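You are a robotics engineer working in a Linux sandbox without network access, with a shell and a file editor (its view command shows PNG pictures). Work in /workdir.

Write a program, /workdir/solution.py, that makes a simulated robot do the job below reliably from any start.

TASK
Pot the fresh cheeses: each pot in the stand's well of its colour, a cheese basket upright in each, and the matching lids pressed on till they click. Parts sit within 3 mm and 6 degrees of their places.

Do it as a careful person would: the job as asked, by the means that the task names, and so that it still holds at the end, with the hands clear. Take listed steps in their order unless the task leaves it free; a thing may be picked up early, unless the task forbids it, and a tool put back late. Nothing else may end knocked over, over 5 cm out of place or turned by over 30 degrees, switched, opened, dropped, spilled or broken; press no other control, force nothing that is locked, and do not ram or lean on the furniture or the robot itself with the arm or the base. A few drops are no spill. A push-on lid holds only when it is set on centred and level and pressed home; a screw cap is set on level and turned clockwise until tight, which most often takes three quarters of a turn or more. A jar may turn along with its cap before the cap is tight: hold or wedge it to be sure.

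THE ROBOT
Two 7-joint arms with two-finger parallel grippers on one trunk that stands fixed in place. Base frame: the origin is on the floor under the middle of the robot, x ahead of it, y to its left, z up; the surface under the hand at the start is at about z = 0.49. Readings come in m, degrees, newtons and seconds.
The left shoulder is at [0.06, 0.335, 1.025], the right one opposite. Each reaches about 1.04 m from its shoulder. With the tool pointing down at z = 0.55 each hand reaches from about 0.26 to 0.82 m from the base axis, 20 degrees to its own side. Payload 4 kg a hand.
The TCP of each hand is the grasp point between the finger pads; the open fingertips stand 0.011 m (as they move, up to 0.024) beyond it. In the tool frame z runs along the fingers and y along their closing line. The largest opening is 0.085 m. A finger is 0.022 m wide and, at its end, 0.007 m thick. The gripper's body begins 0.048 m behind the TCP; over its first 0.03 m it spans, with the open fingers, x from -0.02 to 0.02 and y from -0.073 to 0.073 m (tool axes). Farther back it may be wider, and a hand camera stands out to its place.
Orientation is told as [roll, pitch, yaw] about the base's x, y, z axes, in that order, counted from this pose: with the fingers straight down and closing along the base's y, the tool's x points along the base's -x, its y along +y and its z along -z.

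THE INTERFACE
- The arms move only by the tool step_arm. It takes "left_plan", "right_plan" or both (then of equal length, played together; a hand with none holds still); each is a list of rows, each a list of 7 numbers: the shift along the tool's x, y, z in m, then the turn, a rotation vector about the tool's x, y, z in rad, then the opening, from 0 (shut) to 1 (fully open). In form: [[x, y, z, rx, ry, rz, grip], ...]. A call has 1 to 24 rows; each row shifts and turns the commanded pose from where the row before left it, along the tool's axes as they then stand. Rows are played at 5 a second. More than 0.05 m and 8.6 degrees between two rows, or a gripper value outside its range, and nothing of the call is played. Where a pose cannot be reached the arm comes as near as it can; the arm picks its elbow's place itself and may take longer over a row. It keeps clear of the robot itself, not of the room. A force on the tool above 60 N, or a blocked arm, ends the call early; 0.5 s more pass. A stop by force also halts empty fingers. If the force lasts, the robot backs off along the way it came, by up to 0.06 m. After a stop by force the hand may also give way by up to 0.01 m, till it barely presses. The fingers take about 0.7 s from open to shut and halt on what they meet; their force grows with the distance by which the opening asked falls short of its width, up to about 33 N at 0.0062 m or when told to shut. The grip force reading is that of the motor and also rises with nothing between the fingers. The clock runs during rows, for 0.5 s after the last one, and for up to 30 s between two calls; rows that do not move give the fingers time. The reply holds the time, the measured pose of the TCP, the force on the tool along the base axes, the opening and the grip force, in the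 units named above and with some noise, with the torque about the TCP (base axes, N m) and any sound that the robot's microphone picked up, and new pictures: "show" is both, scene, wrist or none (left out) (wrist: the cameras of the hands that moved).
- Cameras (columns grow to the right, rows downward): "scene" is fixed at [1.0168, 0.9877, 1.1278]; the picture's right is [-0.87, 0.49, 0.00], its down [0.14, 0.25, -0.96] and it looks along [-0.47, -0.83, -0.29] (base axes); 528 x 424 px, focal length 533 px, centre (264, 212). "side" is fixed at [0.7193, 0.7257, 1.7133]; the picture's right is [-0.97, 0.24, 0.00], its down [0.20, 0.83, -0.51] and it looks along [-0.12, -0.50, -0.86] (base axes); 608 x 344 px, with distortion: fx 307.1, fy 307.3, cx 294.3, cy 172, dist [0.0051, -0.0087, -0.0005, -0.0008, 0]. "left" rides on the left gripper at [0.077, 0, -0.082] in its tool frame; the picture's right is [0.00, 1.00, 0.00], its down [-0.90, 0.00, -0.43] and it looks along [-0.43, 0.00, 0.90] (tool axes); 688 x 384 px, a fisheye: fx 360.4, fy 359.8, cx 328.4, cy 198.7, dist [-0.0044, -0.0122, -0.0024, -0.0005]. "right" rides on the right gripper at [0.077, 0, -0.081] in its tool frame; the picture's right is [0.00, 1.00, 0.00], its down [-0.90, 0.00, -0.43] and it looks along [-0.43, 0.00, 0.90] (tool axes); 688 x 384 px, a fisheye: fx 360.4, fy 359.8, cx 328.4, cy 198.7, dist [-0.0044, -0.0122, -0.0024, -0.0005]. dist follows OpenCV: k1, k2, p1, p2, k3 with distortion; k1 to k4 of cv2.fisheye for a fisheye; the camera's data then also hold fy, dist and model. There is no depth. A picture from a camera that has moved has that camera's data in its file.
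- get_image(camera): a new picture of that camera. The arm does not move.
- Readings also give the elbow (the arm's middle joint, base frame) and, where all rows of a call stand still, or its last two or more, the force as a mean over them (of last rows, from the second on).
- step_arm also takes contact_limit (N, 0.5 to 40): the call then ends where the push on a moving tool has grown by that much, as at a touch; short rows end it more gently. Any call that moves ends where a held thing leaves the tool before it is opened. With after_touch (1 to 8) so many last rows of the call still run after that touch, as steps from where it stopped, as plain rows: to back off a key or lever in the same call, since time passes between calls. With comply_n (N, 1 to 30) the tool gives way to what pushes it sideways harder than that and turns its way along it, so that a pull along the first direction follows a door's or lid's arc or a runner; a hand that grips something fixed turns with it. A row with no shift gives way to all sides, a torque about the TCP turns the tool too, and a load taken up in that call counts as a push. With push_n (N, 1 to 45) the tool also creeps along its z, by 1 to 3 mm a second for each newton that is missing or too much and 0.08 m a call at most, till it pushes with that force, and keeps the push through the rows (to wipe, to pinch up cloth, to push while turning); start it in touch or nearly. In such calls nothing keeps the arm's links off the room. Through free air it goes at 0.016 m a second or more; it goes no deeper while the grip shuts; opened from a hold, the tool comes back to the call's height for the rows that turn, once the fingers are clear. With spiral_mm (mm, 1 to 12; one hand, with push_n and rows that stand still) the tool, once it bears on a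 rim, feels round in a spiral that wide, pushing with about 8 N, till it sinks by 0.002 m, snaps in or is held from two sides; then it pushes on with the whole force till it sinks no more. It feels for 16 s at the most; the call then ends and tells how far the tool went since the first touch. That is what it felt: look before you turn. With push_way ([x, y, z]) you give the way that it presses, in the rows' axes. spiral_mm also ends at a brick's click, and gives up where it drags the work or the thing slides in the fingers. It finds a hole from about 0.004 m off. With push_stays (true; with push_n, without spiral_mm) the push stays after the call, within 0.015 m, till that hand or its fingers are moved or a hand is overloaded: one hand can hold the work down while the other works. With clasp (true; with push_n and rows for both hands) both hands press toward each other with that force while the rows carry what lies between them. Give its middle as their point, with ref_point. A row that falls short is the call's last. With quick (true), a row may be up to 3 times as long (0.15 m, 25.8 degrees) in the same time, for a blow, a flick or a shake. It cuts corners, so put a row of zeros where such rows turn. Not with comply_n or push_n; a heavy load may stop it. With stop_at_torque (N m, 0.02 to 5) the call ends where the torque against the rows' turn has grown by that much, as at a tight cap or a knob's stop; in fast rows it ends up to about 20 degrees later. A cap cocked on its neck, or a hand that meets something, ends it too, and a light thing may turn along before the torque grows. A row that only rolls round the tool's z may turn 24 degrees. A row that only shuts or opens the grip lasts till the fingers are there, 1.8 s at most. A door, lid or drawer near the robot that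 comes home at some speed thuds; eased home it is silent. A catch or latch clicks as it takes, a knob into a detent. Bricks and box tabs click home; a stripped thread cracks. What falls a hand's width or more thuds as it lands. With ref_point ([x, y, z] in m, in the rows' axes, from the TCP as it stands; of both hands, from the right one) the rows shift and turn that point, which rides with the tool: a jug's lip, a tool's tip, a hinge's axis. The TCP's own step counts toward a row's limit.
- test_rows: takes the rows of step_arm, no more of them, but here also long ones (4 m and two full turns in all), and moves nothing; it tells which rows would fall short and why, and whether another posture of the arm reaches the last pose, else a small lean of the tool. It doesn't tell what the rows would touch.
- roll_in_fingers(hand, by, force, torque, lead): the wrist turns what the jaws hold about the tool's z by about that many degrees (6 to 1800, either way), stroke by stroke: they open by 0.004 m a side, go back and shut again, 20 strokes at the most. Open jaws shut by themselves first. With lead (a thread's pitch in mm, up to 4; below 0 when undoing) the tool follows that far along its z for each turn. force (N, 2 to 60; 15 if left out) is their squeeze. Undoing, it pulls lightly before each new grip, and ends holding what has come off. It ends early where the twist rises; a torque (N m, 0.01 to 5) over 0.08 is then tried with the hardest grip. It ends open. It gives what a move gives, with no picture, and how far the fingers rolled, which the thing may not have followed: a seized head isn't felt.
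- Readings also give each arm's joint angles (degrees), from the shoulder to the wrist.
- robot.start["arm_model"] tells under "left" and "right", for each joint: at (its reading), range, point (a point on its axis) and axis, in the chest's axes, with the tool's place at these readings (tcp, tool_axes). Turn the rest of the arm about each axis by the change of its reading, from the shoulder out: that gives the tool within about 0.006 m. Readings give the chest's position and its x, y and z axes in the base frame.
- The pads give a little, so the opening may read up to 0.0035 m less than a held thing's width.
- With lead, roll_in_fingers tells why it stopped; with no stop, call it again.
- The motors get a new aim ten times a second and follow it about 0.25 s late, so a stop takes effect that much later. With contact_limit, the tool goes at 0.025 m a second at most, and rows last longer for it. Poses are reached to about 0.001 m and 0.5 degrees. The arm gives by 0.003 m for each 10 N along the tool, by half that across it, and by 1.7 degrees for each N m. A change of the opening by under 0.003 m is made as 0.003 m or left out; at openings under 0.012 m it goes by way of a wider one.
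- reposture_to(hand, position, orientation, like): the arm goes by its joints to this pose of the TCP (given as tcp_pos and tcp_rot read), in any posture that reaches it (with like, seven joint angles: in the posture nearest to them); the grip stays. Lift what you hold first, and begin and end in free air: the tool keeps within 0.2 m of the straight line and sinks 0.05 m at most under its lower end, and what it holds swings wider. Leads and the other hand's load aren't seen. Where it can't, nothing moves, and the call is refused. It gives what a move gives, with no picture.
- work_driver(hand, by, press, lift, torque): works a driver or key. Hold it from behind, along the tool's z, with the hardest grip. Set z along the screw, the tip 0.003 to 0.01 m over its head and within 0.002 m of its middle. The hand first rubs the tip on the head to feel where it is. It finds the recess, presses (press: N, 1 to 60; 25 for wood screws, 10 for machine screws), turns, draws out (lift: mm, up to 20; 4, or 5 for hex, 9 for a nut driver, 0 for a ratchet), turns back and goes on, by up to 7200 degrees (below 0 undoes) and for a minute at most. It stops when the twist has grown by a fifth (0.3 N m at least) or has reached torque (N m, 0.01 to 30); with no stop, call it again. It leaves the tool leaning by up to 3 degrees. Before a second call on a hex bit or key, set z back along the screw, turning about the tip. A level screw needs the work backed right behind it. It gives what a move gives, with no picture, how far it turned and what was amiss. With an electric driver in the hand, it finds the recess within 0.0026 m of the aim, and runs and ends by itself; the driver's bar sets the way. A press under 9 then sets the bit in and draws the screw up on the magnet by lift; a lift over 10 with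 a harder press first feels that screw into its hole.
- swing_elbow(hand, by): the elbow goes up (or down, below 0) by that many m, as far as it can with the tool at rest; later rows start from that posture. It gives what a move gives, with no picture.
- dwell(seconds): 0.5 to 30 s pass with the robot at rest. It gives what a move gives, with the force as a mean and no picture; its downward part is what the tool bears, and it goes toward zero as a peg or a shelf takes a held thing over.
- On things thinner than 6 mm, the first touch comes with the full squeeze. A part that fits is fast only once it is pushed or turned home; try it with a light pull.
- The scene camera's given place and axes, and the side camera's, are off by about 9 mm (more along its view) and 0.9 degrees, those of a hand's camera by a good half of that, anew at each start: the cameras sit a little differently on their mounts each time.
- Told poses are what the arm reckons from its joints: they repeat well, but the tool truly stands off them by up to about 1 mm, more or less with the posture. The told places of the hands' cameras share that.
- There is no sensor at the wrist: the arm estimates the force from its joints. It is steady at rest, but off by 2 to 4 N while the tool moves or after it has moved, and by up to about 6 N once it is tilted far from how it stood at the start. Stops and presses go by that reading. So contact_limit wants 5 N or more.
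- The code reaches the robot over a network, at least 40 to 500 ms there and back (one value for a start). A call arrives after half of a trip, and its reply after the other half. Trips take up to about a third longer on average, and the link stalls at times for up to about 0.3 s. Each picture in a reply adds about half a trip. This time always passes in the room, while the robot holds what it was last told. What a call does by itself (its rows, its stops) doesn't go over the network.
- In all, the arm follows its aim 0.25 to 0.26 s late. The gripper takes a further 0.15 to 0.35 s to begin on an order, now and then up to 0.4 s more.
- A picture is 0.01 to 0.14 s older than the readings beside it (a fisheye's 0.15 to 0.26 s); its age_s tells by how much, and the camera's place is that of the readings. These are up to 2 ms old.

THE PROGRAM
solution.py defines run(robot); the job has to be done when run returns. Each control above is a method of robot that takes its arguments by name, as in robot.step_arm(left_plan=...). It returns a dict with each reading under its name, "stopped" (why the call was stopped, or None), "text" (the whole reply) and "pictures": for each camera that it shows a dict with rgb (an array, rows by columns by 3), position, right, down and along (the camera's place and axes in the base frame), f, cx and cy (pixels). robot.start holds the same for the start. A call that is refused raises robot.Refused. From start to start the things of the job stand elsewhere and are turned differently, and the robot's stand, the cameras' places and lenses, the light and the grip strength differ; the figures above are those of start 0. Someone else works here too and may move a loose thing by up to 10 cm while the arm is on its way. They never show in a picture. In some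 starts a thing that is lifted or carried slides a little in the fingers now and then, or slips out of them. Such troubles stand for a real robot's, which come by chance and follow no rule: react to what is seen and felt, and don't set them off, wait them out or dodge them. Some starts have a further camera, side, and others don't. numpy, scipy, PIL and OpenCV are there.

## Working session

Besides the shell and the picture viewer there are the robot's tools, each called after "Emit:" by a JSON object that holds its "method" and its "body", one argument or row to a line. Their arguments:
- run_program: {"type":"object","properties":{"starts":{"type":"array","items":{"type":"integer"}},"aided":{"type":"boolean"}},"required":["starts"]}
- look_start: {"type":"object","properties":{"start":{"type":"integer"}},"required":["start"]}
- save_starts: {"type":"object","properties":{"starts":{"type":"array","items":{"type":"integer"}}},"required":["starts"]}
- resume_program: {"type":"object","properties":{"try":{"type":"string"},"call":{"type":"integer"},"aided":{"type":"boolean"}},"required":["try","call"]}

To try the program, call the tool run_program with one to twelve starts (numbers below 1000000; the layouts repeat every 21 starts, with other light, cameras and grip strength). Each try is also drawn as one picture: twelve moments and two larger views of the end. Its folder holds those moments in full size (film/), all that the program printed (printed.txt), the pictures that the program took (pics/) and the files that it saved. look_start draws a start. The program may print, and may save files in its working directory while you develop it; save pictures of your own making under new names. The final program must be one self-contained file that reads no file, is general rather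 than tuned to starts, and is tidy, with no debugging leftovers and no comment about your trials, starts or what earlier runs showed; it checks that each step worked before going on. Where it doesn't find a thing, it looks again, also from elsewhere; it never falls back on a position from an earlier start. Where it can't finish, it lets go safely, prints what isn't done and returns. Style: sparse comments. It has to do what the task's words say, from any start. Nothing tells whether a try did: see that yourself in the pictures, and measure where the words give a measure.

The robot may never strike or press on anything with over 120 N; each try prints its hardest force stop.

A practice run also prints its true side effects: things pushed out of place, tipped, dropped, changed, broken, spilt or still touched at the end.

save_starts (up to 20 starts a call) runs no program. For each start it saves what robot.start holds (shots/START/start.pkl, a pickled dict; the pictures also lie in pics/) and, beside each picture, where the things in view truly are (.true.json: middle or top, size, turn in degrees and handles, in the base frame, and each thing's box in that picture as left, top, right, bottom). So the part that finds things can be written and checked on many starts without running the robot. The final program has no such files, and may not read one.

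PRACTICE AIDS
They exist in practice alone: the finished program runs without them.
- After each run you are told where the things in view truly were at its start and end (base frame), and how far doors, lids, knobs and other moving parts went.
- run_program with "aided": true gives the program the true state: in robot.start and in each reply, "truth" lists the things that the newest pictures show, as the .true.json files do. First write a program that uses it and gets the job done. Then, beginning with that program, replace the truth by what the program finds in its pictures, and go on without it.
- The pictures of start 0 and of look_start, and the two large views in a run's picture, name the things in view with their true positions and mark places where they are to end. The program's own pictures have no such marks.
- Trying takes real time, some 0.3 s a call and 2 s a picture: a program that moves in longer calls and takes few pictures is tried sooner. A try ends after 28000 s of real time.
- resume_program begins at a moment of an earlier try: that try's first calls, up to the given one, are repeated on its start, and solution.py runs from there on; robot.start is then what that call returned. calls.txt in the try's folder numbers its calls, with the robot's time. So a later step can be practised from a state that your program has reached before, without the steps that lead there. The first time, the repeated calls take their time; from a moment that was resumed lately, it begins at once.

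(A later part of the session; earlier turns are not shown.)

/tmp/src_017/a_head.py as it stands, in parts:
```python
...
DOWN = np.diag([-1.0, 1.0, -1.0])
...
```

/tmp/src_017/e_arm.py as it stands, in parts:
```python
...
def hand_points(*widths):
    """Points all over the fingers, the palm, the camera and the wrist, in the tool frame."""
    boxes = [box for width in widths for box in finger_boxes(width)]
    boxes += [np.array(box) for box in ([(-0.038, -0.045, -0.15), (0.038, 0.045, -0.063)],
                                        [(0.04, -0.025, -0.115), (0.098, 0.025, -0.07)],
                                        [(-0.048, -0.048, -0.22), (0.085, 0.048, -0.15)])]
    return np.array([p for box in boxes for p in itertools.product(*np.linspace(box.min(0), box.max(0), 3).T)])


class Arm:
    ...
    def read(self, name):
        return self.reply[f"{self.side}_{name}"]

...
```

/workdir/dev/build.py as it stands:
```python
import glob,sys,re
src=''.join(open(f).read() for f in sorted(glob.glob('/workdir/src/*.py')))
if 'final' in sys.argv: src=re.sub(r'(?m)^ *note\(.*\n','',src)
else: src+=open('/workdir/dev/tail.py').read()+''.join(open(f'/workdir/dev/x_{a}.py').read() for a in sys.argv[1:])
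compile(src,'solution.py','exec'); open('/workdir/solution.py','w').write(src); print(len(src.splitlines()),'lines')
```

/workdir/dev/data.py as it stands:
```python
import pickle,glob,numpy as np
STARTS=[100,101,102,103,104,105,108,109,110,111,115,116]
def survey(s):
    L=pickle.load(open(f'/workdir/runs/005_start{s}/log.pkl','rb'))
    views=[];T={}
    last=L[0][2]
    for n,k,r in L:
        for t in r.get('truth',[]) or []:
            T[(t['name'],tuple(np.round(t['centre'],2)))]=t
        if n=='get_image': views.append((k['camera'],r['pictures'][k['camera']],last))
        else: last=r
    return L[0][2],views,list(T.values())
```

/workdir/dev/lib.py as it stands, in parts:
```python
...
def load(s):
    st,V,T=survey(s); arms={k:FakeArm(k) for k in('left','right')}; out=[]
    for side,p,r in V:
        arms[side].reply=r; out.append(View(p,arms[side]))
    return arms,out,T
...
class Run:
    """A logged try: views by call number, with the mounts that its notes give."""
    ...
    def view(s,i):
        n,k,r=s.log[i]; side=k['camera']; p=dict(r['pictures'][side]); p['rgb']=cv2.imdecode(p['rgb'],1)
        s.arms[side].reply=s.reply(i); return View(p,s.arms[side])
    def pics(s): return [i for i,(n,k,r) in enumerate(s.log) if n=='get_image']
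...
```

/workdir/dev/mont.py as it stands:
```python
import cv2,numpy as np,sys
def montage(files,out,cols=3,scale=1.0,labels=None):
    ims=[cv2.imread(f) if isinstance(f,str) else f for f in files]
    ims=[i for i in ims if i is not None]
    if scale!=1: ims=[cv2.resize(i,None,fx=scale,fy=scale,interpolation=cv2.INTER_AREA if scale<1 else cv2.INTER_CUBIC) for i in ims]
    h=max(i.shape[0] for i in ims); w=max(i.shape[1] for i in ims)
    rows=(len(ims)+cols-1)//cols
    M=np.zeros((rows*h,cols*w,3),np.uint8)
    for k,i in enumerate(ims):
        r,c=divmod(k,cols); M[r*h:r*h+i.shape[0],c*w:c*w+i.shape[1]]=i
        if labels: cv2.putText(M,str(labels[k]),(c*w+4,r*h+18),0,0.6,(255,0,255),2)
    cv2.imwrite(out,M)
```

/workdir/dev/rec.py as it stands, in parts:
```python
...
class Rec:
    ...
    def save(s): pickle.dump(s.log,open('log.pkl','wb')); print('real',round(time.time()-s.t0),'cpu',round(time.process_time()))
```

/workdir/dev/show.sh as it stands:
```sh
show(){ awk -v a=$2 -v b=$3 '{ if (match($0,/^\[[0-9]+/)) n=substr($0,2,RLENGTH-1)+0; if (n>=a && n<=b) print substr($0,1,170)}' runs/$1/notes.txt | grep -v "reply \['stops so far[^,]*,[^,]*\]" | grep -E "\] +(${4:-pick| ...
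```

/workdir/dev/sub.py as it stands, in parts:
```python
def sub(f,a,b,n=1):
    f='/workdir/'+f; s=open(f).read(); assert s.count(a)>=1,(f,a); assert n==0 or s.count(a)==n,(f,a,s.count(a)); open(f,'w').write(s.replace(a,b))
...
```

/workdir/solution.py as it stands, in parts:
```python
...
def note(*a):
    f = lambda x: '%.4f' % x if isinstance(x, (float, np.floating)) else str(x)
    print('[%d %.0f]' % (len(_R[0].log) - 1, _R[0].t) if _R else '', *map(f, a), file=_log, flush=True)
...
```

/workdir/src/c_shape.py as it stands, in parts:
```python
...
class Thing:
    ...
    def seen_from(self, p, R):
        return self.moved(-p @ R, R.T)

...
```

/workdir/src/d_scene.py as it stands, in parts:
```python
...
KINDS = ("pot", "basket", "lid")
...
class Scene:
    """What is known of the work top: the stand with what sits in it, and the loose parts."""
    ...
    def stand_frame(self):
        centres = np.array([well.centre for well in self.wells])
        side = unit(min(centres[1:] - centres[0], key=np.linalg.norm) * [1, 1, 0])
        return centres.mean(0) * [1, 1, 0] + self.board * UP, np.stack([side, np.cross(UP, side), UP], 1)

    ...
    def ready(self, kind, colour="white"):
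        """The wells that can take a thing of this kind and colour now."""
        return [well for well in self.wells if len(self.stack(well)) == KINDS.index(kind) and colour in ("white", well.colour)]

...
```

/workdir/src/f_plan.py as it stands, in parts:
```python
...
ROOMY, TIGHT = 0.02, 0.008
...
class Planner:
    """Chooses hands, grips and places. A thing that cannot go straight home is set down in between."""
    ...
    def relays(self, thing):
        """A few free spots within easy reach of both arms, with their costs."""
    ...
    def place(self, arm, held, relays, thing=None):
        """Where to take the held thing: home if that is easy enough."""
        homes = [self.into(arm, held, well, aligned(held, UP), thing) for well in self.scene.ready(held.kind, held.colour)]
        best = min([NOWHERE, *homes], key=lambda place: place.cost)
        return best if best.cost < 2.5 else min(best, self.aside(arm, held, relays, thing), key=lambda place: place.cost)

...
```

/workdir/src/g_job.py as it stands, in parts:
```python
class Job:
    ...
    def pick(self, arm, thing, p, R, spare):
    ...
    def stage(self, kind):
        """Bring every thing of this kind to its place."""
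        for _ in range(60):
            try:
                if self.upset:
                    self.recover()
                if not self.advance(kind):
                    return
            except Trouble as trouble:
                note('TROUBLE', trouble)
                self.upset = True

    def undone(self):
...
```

```bash
cd /workdir; . dev/show.sh; show 018_start455 160 205 "pick|put|TROUBLE|SLID|lowered|load|around|confirm|FLIP|REVERSE" 60; python3 - <<'E'
import pickle,numpy as np
L=pickle.load(open('runs/018_start455/log.pkl','rb'))
for i in (207,209,211,212,224,237):
    n,k,r=L[i]
    print(i,n,{a:(np.round(b,4).tolist() if 'plan' in a and i==211 else len(b) if 'plan' in a else b) for a,b in k.items()})
    print('   ',r['left_tcp_pos'],r['left_tcp_rot'],r['left_ft_force'],r['left_wrist_torque'],r['left_joint angles'],r['left_elbow'],r['right_tcp_pos'])
print(L[211][2]['text'][:900])
E
```

```text
[160 250] confirm basket [-0.0001  0.0003  0.    ] 0.7354 80
[162 253] around basket [ 0.016  -0.0004  0.0233] [-0.8659  0.0003 -0.5002] [0.     0.0007 0.0008] [-0.0365  0.0005  0.0693] 0.7026
[164 256] put basket [0.44   0.08   0.7985] [ 0. -0.  1.] 3.9770 None
[166 261] load basket [ 0.0017 -0.0007  0.0001] [-0.0142 -0.      0.031 ] 0.5551 0.0435 [ 0.016  -0.      0.0233] [-0.8659  0.     -0.5002]
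[166 261] SLID basket
[168 263] load basket [-0.0005 -0.0001  0.0006] [ 0.0062  0.0001 -0.014 ] 0.4611 0.0435 [ 0.0177 -0.0007  0.0234] [-0.8824 -0.     -0.4705]
[169 265] lowered [ 0.0004 -0.0004 -0.    ] -0.0013 [-2.1, 3.8, 5.1] False 
[172 268] confirm basket [-0.0009 -0.0011  0.    ] 0.6098 57
[172 268] pick basket 0.0000
[174 273] confirm basket [0.0019 0.0029 0.    ] 0.6882 82
[174 273] REVERSE basket
[174 273] TROUBLE the basket is not where it was
[182 283] pick basket 10.7156
[185 294] confirm basket [-0.0013  0.001   0.    ] 0.8649 82
[187 295] confirm basket [ 0.0005 -0.      0.    ] 0.7446 82
[189 298] around basket [-0.0061 -0.0004  0.0163] [-0.7071  0.      0.7071] [-0.0018  0.0002  0.0015] [ 0.0001 -0.0006  0.0001] 0.6143
[191 301] put basket [ 0.62   -0.02    0.8056] [0. 1. 0.] 10.2097 None
[194 309] load basket [0.0002 0.0002 0.0011] [-0.0028 -0.0006 -0.0028] 0.5228 0.0435 [-0.0061 -0.      0.0163] [-0.7071  0.      0.7071]
[196 311] load basket [-0.0033  0.0006  0.0142] [0.2017 0.0015 0.1558] 0.7841 0.0435 [-0.0061 -0.      0.0163] [-0.7071  0.      0.7071]
[196 311] SLID basket
[196 311] TROUBLE the basket could not be set down
[205 327] pick basket 4.2156

207 step_arm {'left_plan': 19}
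    [0.6211, 0.0641, 0.918] [-0.1, 45.2, 90.0] [-0.3, -0.8, -1.0] [-0.08, -0.2, -0.05] [-6.7, 48.5, -21.1, 77.9, -36.3, 55.3, 104.3] [0.3711, 0.372, 1.3052] [0.4295, -0.4761, 1.0841]
209 step_arm {'left_plan': 4}
    [0.6227, 0.0255, 0.8432] [0.2, 44.6, 90.1] [-0.5, -0.5, -0.7] [-0.09, -0.06, -0.02] [-3.0, 56.0, -22.1, 78.5, -36.9, 46.5, 107.0] [0.407, 0.3539, 1.2619] [0.4295, -0.4761, 1.0841]
211 step_arm {'left_plan': [[0.0007, 0.0006, 0.0083, 0.0059, 0.007, -0.0006, 0.7529], [-0.0, -0.0, 0.0093, 0.0, 0.0, 0.0, 0.7529], [-0.0, -0.0, 0.0093, 0.0, 0.0, 0.0, 0.7529], [-0.0, -0.0, 0.0093, 0.0, 0.0, 0.0, 0.7529], [-0.0, -0.0, 0.0093, 0.0, 0.0, 0.0, 0.7529], [0.0, 0.0, 0.0, 0.0, 0.0, 0.0, 0.7529]], 'contact_limit': 9}
    [0.6232, 0.014, 0.8374] [-0.6, 44.1, 90.0] [0.6, -1.0, -0.3] [0.03, -0.11, -0.04] [-1.6, 56.2, -22.2, 78.7, -37.0, 44.3, 106.4] [0.408, 0.3459, 1.2611] [0.4294, -0.4761, 1.0841]
212 step_arm {'left_plan': 1}
    [0.6239, 0.0148, 0.8378] [-0.6, 44.1, 90.1] [0.4, -0.5, -0.8] [-0.02, -0.2, 0.05] [-1.8, 56.2, -22.2, 78.7, -37.1, 44.3, 106.4] [0.4081, 0.3471, 1.261] [0.4295, -0.4761, 1.084]
224 step_arm {'left_plan': 6, 'contact_limit': 9}
    [0.6233, 0.0121, 0.8373] [-0.3, 44.1, 89.9] [-0.6, -2.0, -0.8] [0.17, -0.21, 0.19] [-2.2, 56.8, -23.7, 78.1, -35.1, 44.3, 105.0] [0.4099, 0.349, 1.2582] [0.4295, -0.4761, 1.0841]
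237 step_arm {'left_plan': 6, 'contact_limit': 9}
    [0.6232, 0.0136, 0.8369] [-0.2, 44.0, 89.9] [0.1, -1.5, -1.5] [0.28, -0.27, -0.06] [-3.1, 57.2, -25.4, 78.0, -32.9, 43.9, 103.7] [0.4112, 0.355, 1.255] [0.4294, -0.4761, 1.0841]
time_s: 341.3
left_tcp_pos: [0.6232, 0.014, 0.8374]
left_tcp_rot: [-0.6, 44.1, 90.0]
left_ft_force: [0.6, -1.0, -0.3]
left_wrist_torque: [0.03, -0.11, -0.04]
left_grip_width: 0.0644
left_grasp_force: 0.0
left_joint angles: [-1.6, 56.2, -22.2, 78.7, -37.0, 44.3, 106.4]
left_elbow: [0.408, 0.3459, 1.2611]
right_tcp_pos: [0.4294, -0.4761, 1.0841]
right_tcp_rot: [0.1, 0.1, -180.0]
right_ft_force: [0.3, 0.0, -0.2]
right_wrist_torque: [-0.08, 0.04, 0.04]
right_grip_width: 0.0851
right_grasp_force: 0.1
right_joint angles: [-16.1, 11.6, 7.0, 86.4, -1.3, 82.0, 23.2]
right_elbow: [0.14, -0.3591, 1.4369]
left joints allow a turn about the tool's z of: [130.0, -300.0]
chest position: [-0.0001, -0.0001, 1.0247]
chest axes: [[1.0, 0.0, 0.0001], [0.0, 1.0, 0.0], [-0.0001, 0.0, 1.0]]
stopped in row 3 (left hand): the force on the tool changed by as much as was asked; the commanded pose now lies on the r
```

```bash
cd /workdir; python3 - <<'E'
import sys; sys.path.insert(0,'dev')
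from lib import *
r=Run('018_start455')
ims=[r.view(i).rgb[...,::-1] for i in (194,196,204,208,210,215)] if all(r.log[i][0]=='get_image' for i in (194,196,204,208,210,215)) else None
print([i for i in r.pics() if 190<i<220])
if ims is None: ims=[r.view(i).rgb[...,::-1] for i in [i for i in r.pics() if 193<i<216][:8]]
rows=[np.hstack(ims[i:i+2]) for i in range(0,len(ims)-1,2)]
cv2.imwrite('v/a.png',np.vstack(rows))
E
```

```text
[194, 196, 201, 203, 205, 208, 210, 215, 217, 219]
```

View /workdir/v/a.png

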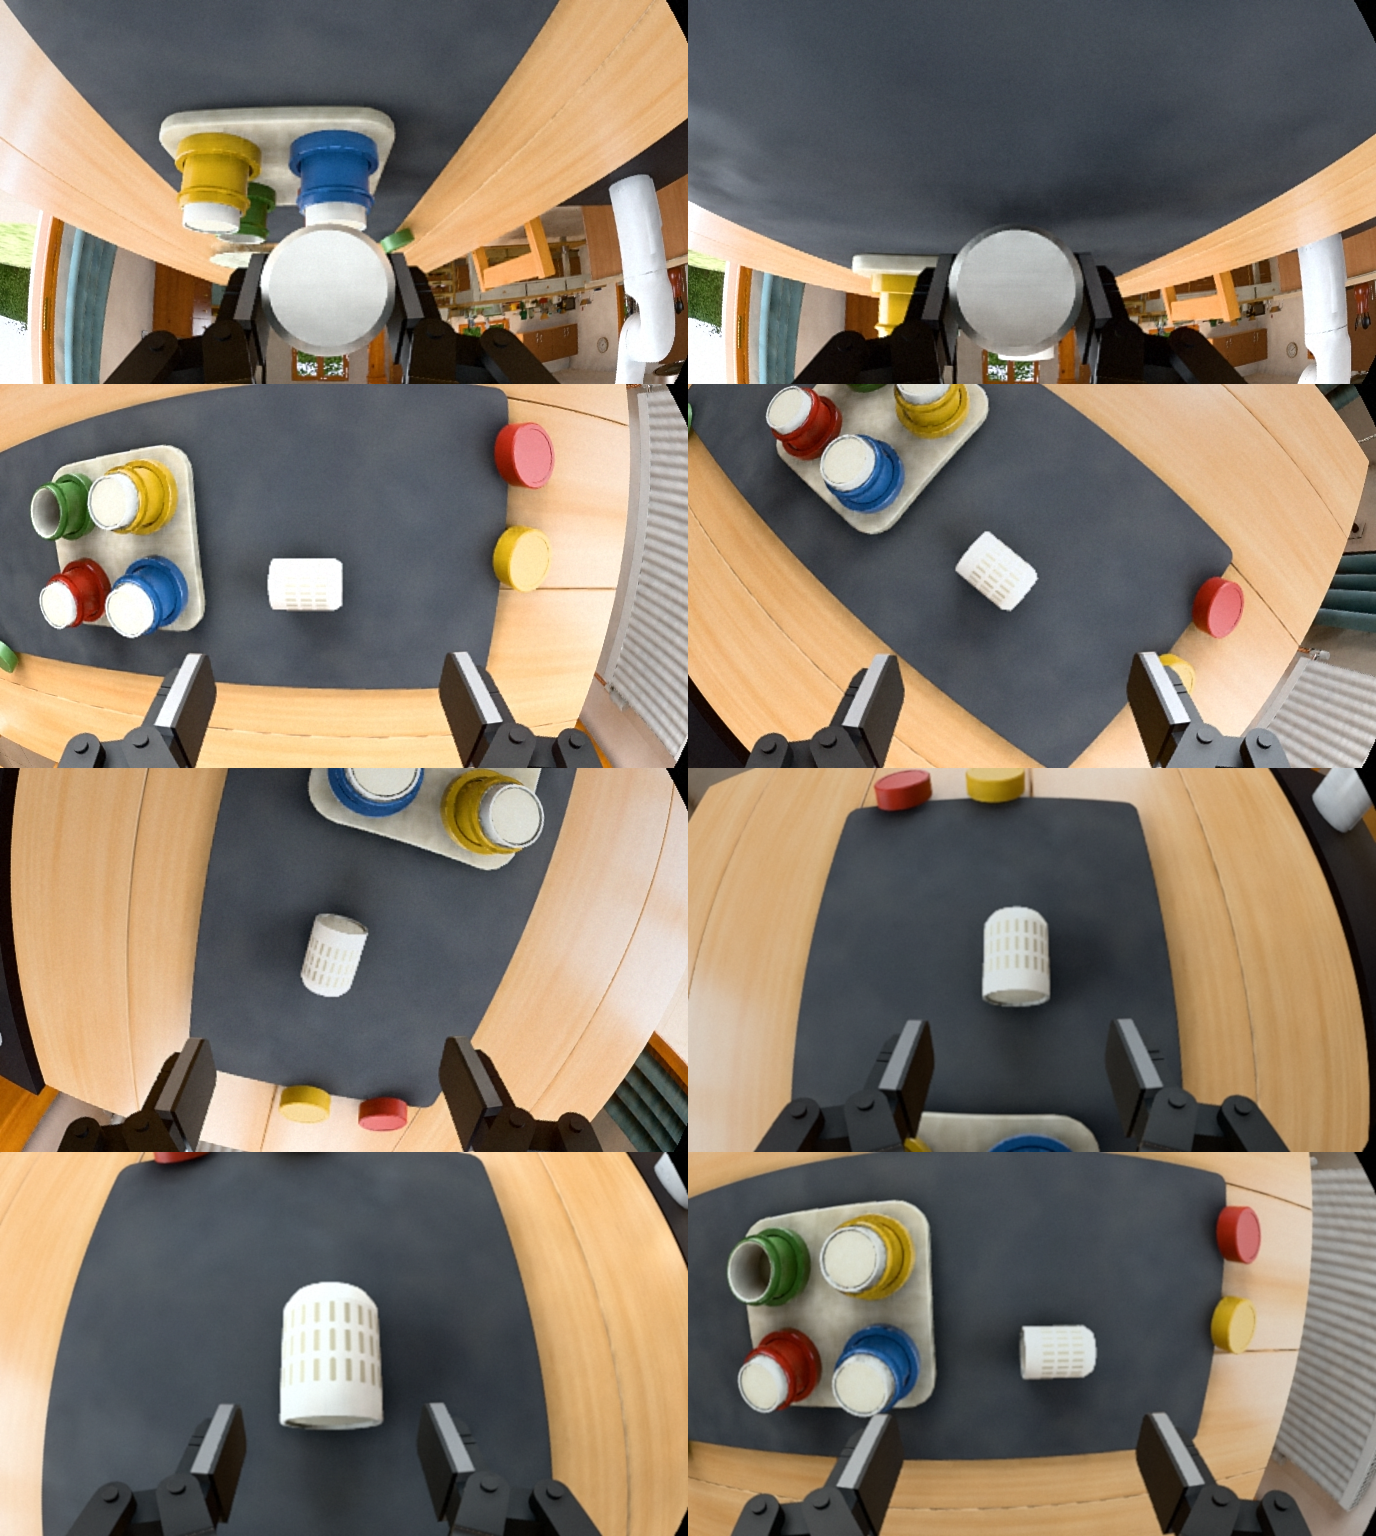

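```bash
cd /workdir; cp solution.py dev/solution_018.py; cat src/a_head.py > solution.py; cat >> solution.py <<'E'

def run(robot):
    from PIL import Image
    def pose(r, s):
        return np.array(r[s + "_tcp_pos"]), Rotation.from_euler("xyz", r[s + "_tcp_rot"], degrees=True).as_matrix() @ DOWN
    r = robot.dwell(seconds=0.5)
    print(r["left_tcp_pos"], r["left_ft_force"])
    for i in range(7):
        r = robot.step_arm(left_plan=[[0, 0, 0.003, 0, 0, 0, 0.7529]] + [[0, 0, 0, 0, 0, 0, 0.7529]] * 3)
        print(i, r["left_tcp_pos"], r["left_ft_force"], r["left_wrist_torque"], r["stopped"])
        if np.linalg.norm(r["left_ft_force"]) > 9: break
    for c in ("scene", "side", "left"):
        try: Image.fromarray(robot.get_image(camera=c)["pictures"][c]["rgb"]).save(f"probe_{c}.png")
        except Exception as e: print(c, e)
E
```

```text
(no output)
```

Emit:
{"method": "resume_program", "body": {
  "try": "018_start455",
  "call": 210
}}

```text
start 455: the program ran to its end; ended at 351 s after 11 calls; force stops 0; side effects: cheese basket is still touched; picture: runs/019_start455/film.png
truly, at the start (base frame, m): pot stand middle [0.66, 0.18, 0.798], turned -90.0 degrees; red cheese pot middle [0.512, 0.294, 0.809], turned -23.0 degrees; cheese basket middle [0.595, 0.42, 0.813], turned -90.0 degrees; blue cheese pot middle [0.595, 0.025, 0.809], turned -90.0 degrees; cheese basket middle [0.605, -0.051, 0.813], turned 38.0 degrees; green cheese pot middle [0.699, 0.04, 0.809], turned -88.0 degrees; cheese basket middle [0.719, -0.11, 0.813], turned 123.0 degrees; yellow cheese pot middle [0.694, 0.348, 0.809], turned 87.0 degrees; cheese basket middle [0.86, 0.398, 0.792], turned -93.0 degrees; red pot lid middle [0.739, -0.214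, 0.791], turned -108.0 degrees; blue pot lid middle [0.651, 0.551, 0.795], turned -111.0 degrees; green pot lid middle [0.49, 0.502, 0.792], turned -98.0 degrees; yellow pot lid middle [0.643, -0.22, 0.79], turned 62.0 degrees; black work board middle [0.65, 0.18, 0.777], turned -90.0 degrees
truly, at the end (base frame, m): pot stand middle [0.66, 0.18, 0.798], turned -90.0 degrees; red cheese pot middle [0.615, 0.227, 0.823], turned -23.0 degrees; cheese basket middle [0.614, 0.227, 0.831], turned -90.0 degrees; blue cheese pot middle [0.614, 0.128, 0.826], turned 20.0 degrees; cheese basket middle [0.614, 0.126, 0.834], turned 38.0 degrees; green cheese pot middle [0.706, 0.227, 0.823], turned -139.0 degrees; cheese basket middle [0.707, 0.132, 0.831], turned -167.0 degrees; yellow cheese pot middle [0.707, 0.131, 0.823], turned 87.0 degrees; cheese basket middle [0.622, -0.02, 0.806], turned 0.0 degrees; red pot lid middle [0.739, -0.215, 0.791], turned -108.0 degrees; blue pot lid middle [0.651, 0.551, 0.795], turned -111.0 degrees; green pot lid middle [0.49, 0.502, 0.792], turned -98.0 degrees; yellow pot lid middle [0.643, -0.22, 0.79], turned 62.0 degrees; black work board middle [0.65, 0.18, 0.777], turned -90.0 degrees
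[0.6227, 0.0257, 0.8435] [-0.6, -0.5, -0.6]
0 [0.6224, 0.0237, 0.8413] [-0.1, 0.0, -0.2] [-0.06, -0.05, -0.05] None
1 [0.6224, 0.0218, 0.8394] [-0.7, -0.5, -0.7] [-0.12, -0.11, -0.03] None
2 [0.6226, 0.0194, 0.8374] [-0.1, -0.3, -0.7] [-0.11, -0.13, -0.01] None
3 [0.6229, 0.018, 0.8371] [0.0, 0.7, 2.1] [0.14, 0.02, -0.03] None
4 [0.6236, 0.0154, 0.8364] [-0.2, 1.3, 5.0] [0.37, 0.09, -0.04] None
5 [0.6234, 0.013, 0.836] [0.0, 1.1, 6.7] [0.62, 0.11, 0.01] None
6 [0.6241, 0.0105, 0.8358] [-1.0, 0.5, 9.5] [0.9, 0.09, 0.17] None
```

```bash
cd /workdir; cp dev/solution_018.py solution.py; ls runs/019_start455 runs/019_start455/pics runs/019_start455/film | head -50; python3 - <<'E'
import cv2,glob,numpy as np
ims=[]
for c in ('scene','side'):
    im=cv2.imread(f'/workdir/runs/019_start455/probe_{c}.png')
    if im is not None: ims.append(cv2.resize(im,None,fx=800/im.shape[0],fy=800/im.shape[0],interpolation=cv2.INTER_CUBIC)); print(c,im.shape)
cv2.imwrite('/workdir/v/a.png',ims[0])
E
```

```text
runs/019_start455:
calls.txt
film
film.png
pics
printed.txt
probe_left.png
probe_scene.png
probe_side.png
solution.py

runs/019_start455/film:
00_0s.png
01_18s.png
02_41s.png
03_63s.png
04_100s.png
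05_120s.png
06_155s.png
07_184s.png
08_221s.png
09_263s.png
10_327s.png
11_351s.png

runs/019_start455/pics:
244_left.json
244_left.png
254_scene.json
254_scene.png
255_side.json
255_side.png
256_left.json
256_left.png
scene (424, 528, 3)
side (344, 608, 3)
```

View /workdir/v/a.png

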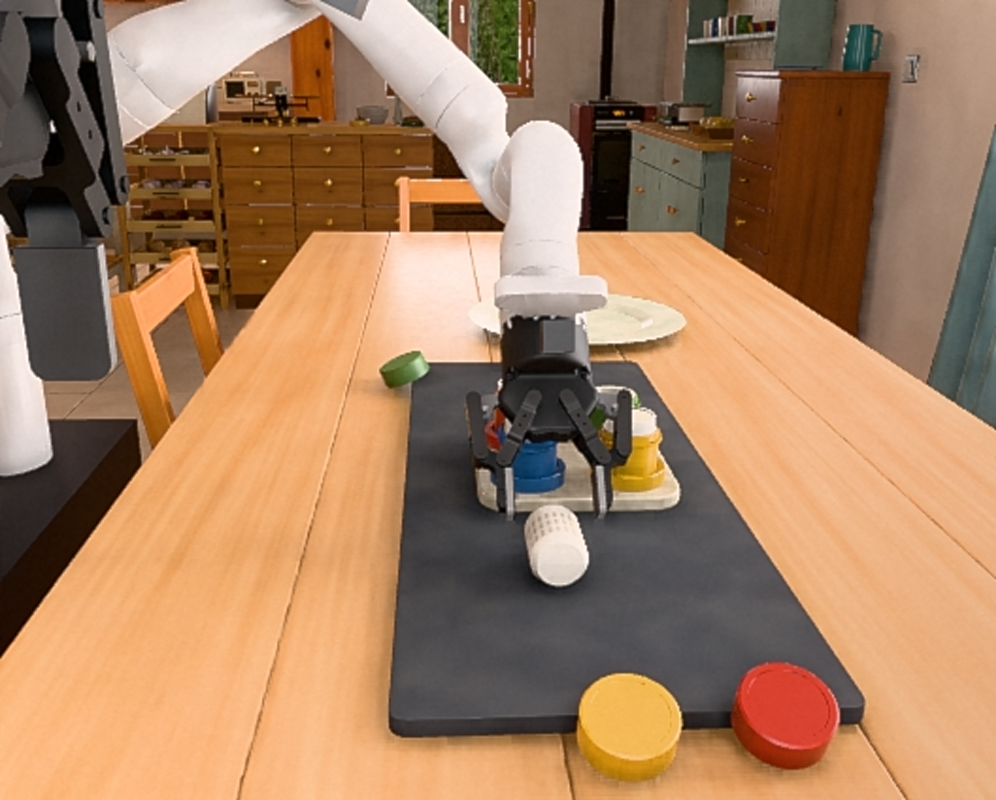

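```bash
cd /workdir; cat dev/sub.py; cat dev/t21.py; cat dev/t15.py; python3 - <<'E'
import sys; sys.path.insert(0,'dev')
from sub import *
sub('e_arm','''([(-0.038, -0.045, -0.15), (0.038, 0.045, -0.063)],
                                        [(0.04, -0.025, -0.115), (0.098, 0.025, -0.07)],
                                        [(-0.048, -0.048, -0.22), (0.085, 0.048, -0.15)])]''','''([(-0.05, -0.05, -0.14), (0.05, 0.05, -0.076)],
                                        [(0.04, -0.025, -0.115), (0.098, 0.025, -0.07)],
                                        [(-0.05, -0.05, -0.22), (0.085, 0.05, -0.15)])]''')
E
sed -n 10,20p src/e_arm.py
```

```text
def sub(f,a,b,n=1):
    f='/workdir/'+f; s=open(f).read(); assert s.count(a)>=1,(f,a); assert n==0 or s.count(a)==n,(f,a,s.count(a)); open(f,'w').write(s.replace(a,b))
def method(f,name,new):
    """Replace a method or function by name."""
    import re
    f='/workdir/'+f; s=open(f).read(); m=re.search(r'(?m)^( *)def %s\('%name,s); assert m,name
    ind=len(m[1]); lines=s[m.start():].split('\n'); k=1
    while k<len(lines) and (not lines[k].strip() or len(lines[k])-len(lines[k].lstrip())>ind): k+=1
    while not lines[k-1].strip(): k-=1
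    rest='\n'.join(lines[k:])
    open(f,'w').write(s[:m.start()]+(new.strip('\n')+'\n' if new.strip() else '')+(rest if new.strip() else rest[1:]))
"""Offline: redo a try's survey, then play the whole job through the planner alone."""
exec(open('/workdir/dev/lib.py').read())
import time
def note(*a):
    if a[0]=='FLIP': print('  ',*a)
class RB: pass
for d in [d for a in sys.argv[1:] for d in sorted(glob.glob(f'/workdir/runs/{a}*'))]:
    r=Run(d.split('/')[-1]); end=int(re.search(r'\[(\d+) \d+\] calibrated',r.notes)[1]); P=[i for i in r.pics() if i<=end][1:]
    V=[r.view(j) for j in P]; wells=find_wells(V[:3],[r.board+0.024]); fit([[w] for w in wells],V[:3],COARSE+FINE,LEVEL); sc=Scene(wells); sc.square_up(); sc.follow_stand(V)
    sc.detect(V)
    for t in sc.loose: sc.settle(t,V)
    sc.chart(V); rb=RB(); rb.start=r.log[0][2]; arms=[Arm(rb,'left'),Arm(rb,'right')]
    for a in arms: a.floor=sc.board+0.11
    pickle.dump(([(t.kind,t.colour,t.centre,t.axis) for t in sc.wells+sc.loose],sc.ground,sc.room,{k:v for k,v in rb.start.items() if k!='pictures'}),open(f'dev/job{d.split("start")[-1]}.pkl','wb'))
    odd=[t.kind[0]+str(t.axis.round(1)) for t in sc.loose if t.axis[2]<.9]; n=len(sc.loose); pl=Planner(sc,arms); steps=''
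    for kind in KINDS:
        for _ in range(12):
            T=sorted([t for t in sc.loose if t.kind==kind and sc.ready(kind,t.colour)],key=lambda t:np.linalg.norm(t.centre-sc.stand_frame()[0]))
            go=next(((t,pl.pick(t,s)) for s in (ROOMY,TIGHT) for t in T if pl.pick(t,s)),None)
            if not go: break
            t,(arm,p,R)=go; sc.loose.remove(t); place=pl.place(arm,t.seen_from(p,R),pl.relays(None))
            if place.goal.axis[2]<.5: pl.avoided.append((arm.side,place.p,place.R))
            pl.detours=0 if place.well else pl.detours+1
            (sc.seated if place.well else sc.loose).append(place.goal); steps+=kind[0].upper() if place.well else 'u' if place.goal.axis[2]>.5 else '_'
    print(d[-3:],n,odd,steps,flush=True)
"""Offline: a thing has landed on the stand; can the planner bring it home?"""
exec(open('/workdir/dev/lib.py').read())
import time
class RB: pass
rng=np.random.default_rng(int(sys.argv[1])); stat=collections.defaultdict(list); t00=time.time()
def gap(t,sc):
    S=np.vstack([t.centre+(t.hull()-t.centre)*k for k in(1,)]); n=len(SPOKES); H=t.hull().reshape(-1,n,3); S=np.concatenate([np.linspace(a,b,6).reshape(-1,3) for a,b in zip(H[:-1],H[1:])])
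    for o in sc.wells+sc.seated:
        if o.shape.contains((S-o.centre)).any(): return False
    return S[:,2].min()>sc.board+STAND-1e-4
while time.time()-t00<float(sys.argv[2]):
    s=rng.choice([100,101,102,103,104,105,108,109,110,111,115,116])
    wells,loose,ground,room,_=pickle.load(open(f'/workdir/dev/sc{s}.pkl','rb'))
    rb=RB(); rb.start=survey(s)[0]; arms=[Arm(rb,'left'),Arm(rb,'right')]
    sc=Scene(wells); sc.ground=ground; sc.room=room
    for a in arms: a.floor=sc.board+0.11
    loose=[Thing(t.kind,t.colour,t.centre,t.axis) for t in loose]
    thing=loose[rng.integers(len(loose))]; k=KINDS.index(thing.kind)
    done=[w for w in wells if w.colour!=thing.colour and rng.random()<.5][:3]
    sc.seated=[seat(kind,w) for kind in KINDS[:k] for w in wells]+[seat(thing.kind,w) for w in done]; sc.loose=[t for t in loose if KINDS.index(t.kind)>k]
    state=rng.choice(sys.argv[3:] or ['up','lying','inverted','pot']); mid,F=sc.stand_frame()
    if state=='pot':
        if thing.kind=='lid': continue
        w=[w for w in wells if w not in done][0]; t=seat(thing.kind,w); t.colour=thing.colour; t.axis=-UP
        if t.kind=='pot': t.centre[2]+=0.008
    else:
      for _ in range(300):
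        c=mid+F@np.append(rng.uniform(-.016,.016,2),0); ax={'up':UP,'inverted':-UP,'lying':F@heading(rng.choice([0,90,180,270])+rng.normal(0,12))}[state]
        t=Thing(thing.kind,thing.colour,c,unit(ax+rng.normal(0,.1,3))).rest_on(sc.board+STAND)
        for _ in range(8):
            if gap(t,sc): break
            t.centre[2]+=.002
        else: continue
        break
      else: continue
    sc.loose.append(t); pl=Planner(sc,arms); t0=t; steps=0; ok=False; tt=time.time()
    while steps<7:
        plan=pl.pick(t,ROOMY) or pl.pick(t,TIGHT)
        if not plan: break
        arm,p,R=plan; held=t.seen_from(p,R); sc.loose.remove(t); place=pl.place(arm,held,pl.relays(None)); steps+=1
        if place.well: ok=True; break
        t=place.goal; sc.loose.append(t); pl.detours+=1
        if t.axis[2]<.5: pl.avoided.append((arm.side,place.p,place.R))
    stat[t0.kind,state].append(steps if ok else -1-steps)
for k,v in sorted(stat.items()): print(*k,dict(collections.Counter(v)))

def hand_points(*widths):
    """Points all over the fingers, the palm, the camera and the wrist, in the tool frame."""
    boxes = [box for width in widths for box in finger_boxes(width)]
    boxes += [np.array(box) for box in ([(-0.038, -0.045, -0.15), (0.038, 0.045, -0.063)],
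                                        [(0.04, -0.025, -0.115), (0.098, 0.025, -0.07)],
                                        [(-0.048, -0.048, -0.22), (0.085, 0.048, -0.15)])]
    return np.array([p for box in boxes for p in itertools.product(*np.linspace(box.min(0), box.max(0), 3).T)])


class Arm:Traceback (most recent call last):
  File "<stdin>", line 3, in <module>
  File "/workdir/dev/sub.py", line 2, in sub
    f='/workdir/'+f; s=open(f).read(); assert s.count(a)>=1,(f,a); assert n==0 or s.count(a)==n,(f,a,s.count(a)); open(f,'w').write(s.replace(a,b))
                       ~~~~^^^
FileNotFoundError: [Errno 2] No such file or directory: '/workdir/e_arm'
```

```bash
cd /workdir; python3 - <<'E'
import sys; sys.path.insert(0,'dev')
from sub import *
sub('src/e_arm.py','''([(-0.038, -0.045, -0.15), (0.038, 0.045, -0.063)],
                                        [(0.04, -0.025, -0.115), (0.098, 0.025, -0.07)],
                                        [(-0.048, -0.048, -0.22), (0.085, 0.048, -0.15)])]''','''([(-0.05, -0.05, -0.14), (0.05, 0.05, -0.076)],
                                        [(0.04, -0.025, -0.115), (0.098, 0.025, -0.07)],
                                        [(-0.05, -0.05, -0.22), (0.085, 0.05, -0.15)])]''')
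E
cat > dev/t23.py <<'E'
"""Offline: play whole logged jobs through the planner alone."""
exec(open('/workdir/dev/lib.py').read())
class RB: pass
for f in sorted(glob.glob('/workdir/dev/job*.pkl'))[int(sys.argv[1])::2]:
    T,ground,room,start=pickle.load(open(f,'rb')); T=[Thing(*t) for t in T]; sc=Scene(T[:4]); sc.loose=T[4:]; sc.ground,sc.room=ground,room
    rb=RB(); rb.start=start; arms=[Arm(rb,'left'),Arm(rb,'right')]
    for a in arms: a.floor=sc.board+0.11
    pl=Planner(sc,arms); steps=''
    for kind in KINDS:
        for _ in range(12):
            T=sorted([t for t in sc.loose if t.kind==kind and sc.ready(kind,t.colour)],key=lambda t:np.linalg.norm(t.centre-sc.stand_frame()[0]))
            go=next(((t,p) for s in (ROOMY,TIGHT) for t in T for p in [pl.pick(t,s)] if p),None)
            if not go: break
            t,(arm,p,R)=go; sc.loose.remove(t); place=pl.place(arm,t.seen_from(p,R),pl.relays(None))
            if place.goal.axis[2]<.5: pl.avoided.append((arm.side,place.p,place.R))
            pl.detours=0 if place.well else pl.detours+1
            (sc.seated if place.well else sc.loose).append(place.goal); steps+=kind[0].upper() if place.well else 'u' if place.goal.axis[2]>.5 else '_'
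    print(f[-7:-4],steps,len(sc.seated),flush=True)
E
(OMP_NUM_THREADS=1 timeout 500 python3 dev/t23.py 0 > /tmp/a0 &  OMP_NUM_THREADS=1 timeout 500 python3 dev/t23.py 1 > /tmp/a1; wait); sort /tmp/a0 /tmp/a1 | paste - - - 
```

```text
252 PPP_uPBBBBLLLL 12	257 PPPuPBBBBLLLL 12	259 PPPP_BBBuBLLLL 12
260 PPPPBBBBLLLL 12	261 PPPPBBBBLLLL 12	263 PuPPPBBBBLLLL 12
420 PPP_uPBBBBLLLL 12	421 PPPPBBBBLLLL 12	422 PPPPBBBBLLLL 12
423 PPPPBBB_uBLLLL 12	424 PuPPP_uBBBBLLLL 12	425 PPPuPBBBBuLLLL 12
426 uP_PuPPBBBBLLLL 12	427 PPPP_BBBuBLLLL 12	428 PPPPBBBBLLLL 12
429 PPPPBBBBLLLL 12	441 PPP_uPBBBBLLLL 12	447 uP_PuPPBBBBLLLL 12
451 uP_uPPPB_uBBBLLLL 12	452 P_uPPPBBBBLLLL 12	453 PP_uPPBBBBLLLL 12
454 PPPPBBBBLLLL 12	455 PPPPBBuBBLLLL 12	456 uPPPPBBBBLLLL 12
457 PPPPBBBBLLLL 12	458 PPPPBBB_uBLLLL 12	459 PPuPuPBBBuBLLLL 12
460 PPPPBBB_uBLLLL 12		
```

```bash
cd /workdir; python3 - <<'E'
import sys; sys.path.insert(0,'dev')
from sub import *
sub('src/g_job.py',"""                note('TROUBLE', trouble)
""","""                note('TROUBLE', trouble)
                print(f"Looking again: {trouble}")
""")
E
python3 dev/build.py final; python3 -m pyflakes solution.py 2>&1 | head; awk 'length>120{c++} END{print c}' solution.py; grep -n '.\{121,\}' src/*.py | grep -v ': *note(' | awk -F: '{print $1":"$2" "length($0)-length($1)-length($2)-2}' | paste - - - - - -; grep -n '#' solution.py
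```

```text
1441 lines
python3.13: No module named pyflakes
34
src/b_view.py:58 130	src/b_view.py:59 136	src/b_view.py:63 127	src/c_shape.py:20 122	src/c_shape.py:32 131	src/c_shape.py:54 125
src/c_shape.py:191 125	src/c_shape.py:223 127	src/c_shape.py:248 126	src/d_scene.py:87 126	src/d_scene.py:101 123	src/d_scene.py:115 128
src/d_scene.py:117 130	src/d_scene.py:131 121	src/d_scene.py:269 127	src/d_scene.py:286 122	src/d_scene.py:295 131	src/d_scene.py:314 124
src/e_arm.py:61 121	src/e_arm.py:173 123	src/e_arm.py:183 123	src/f_plan.py:15 122	src/f_plan.py:83 132	src/f_plan.py:103 127
src/f_plan.py:111 130	src/f_plan.py:118 122	src/f_plan.py:125 129	src/f_plan.py:133 123	src/f_plan.py:135 121	src/g_job.py:197 126
src/g_job.py:224 122	src/g_job.py:288 124	src/g_job.py:315 122	src/g_job.py:343 122		
191:            # The pot's glaze is too thin at its lip to give an edge.
308:        # Inside the silhouette a lid shows a thin line, a pot or a basket a step down into its mouth.
350:                # A lid's hollow side is dark within its skirt.
354:                # A basket's top has a dark groove between wall and cheese, which may fade from afar.
358:                # A pot is coloured outside only.
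932:# Height of the pinch on the thing, how far the fingertips reach past it, and the cost of so shallow a grip.
1197:        # Later pictures are read against this one, which cancels the camera's own error.
```

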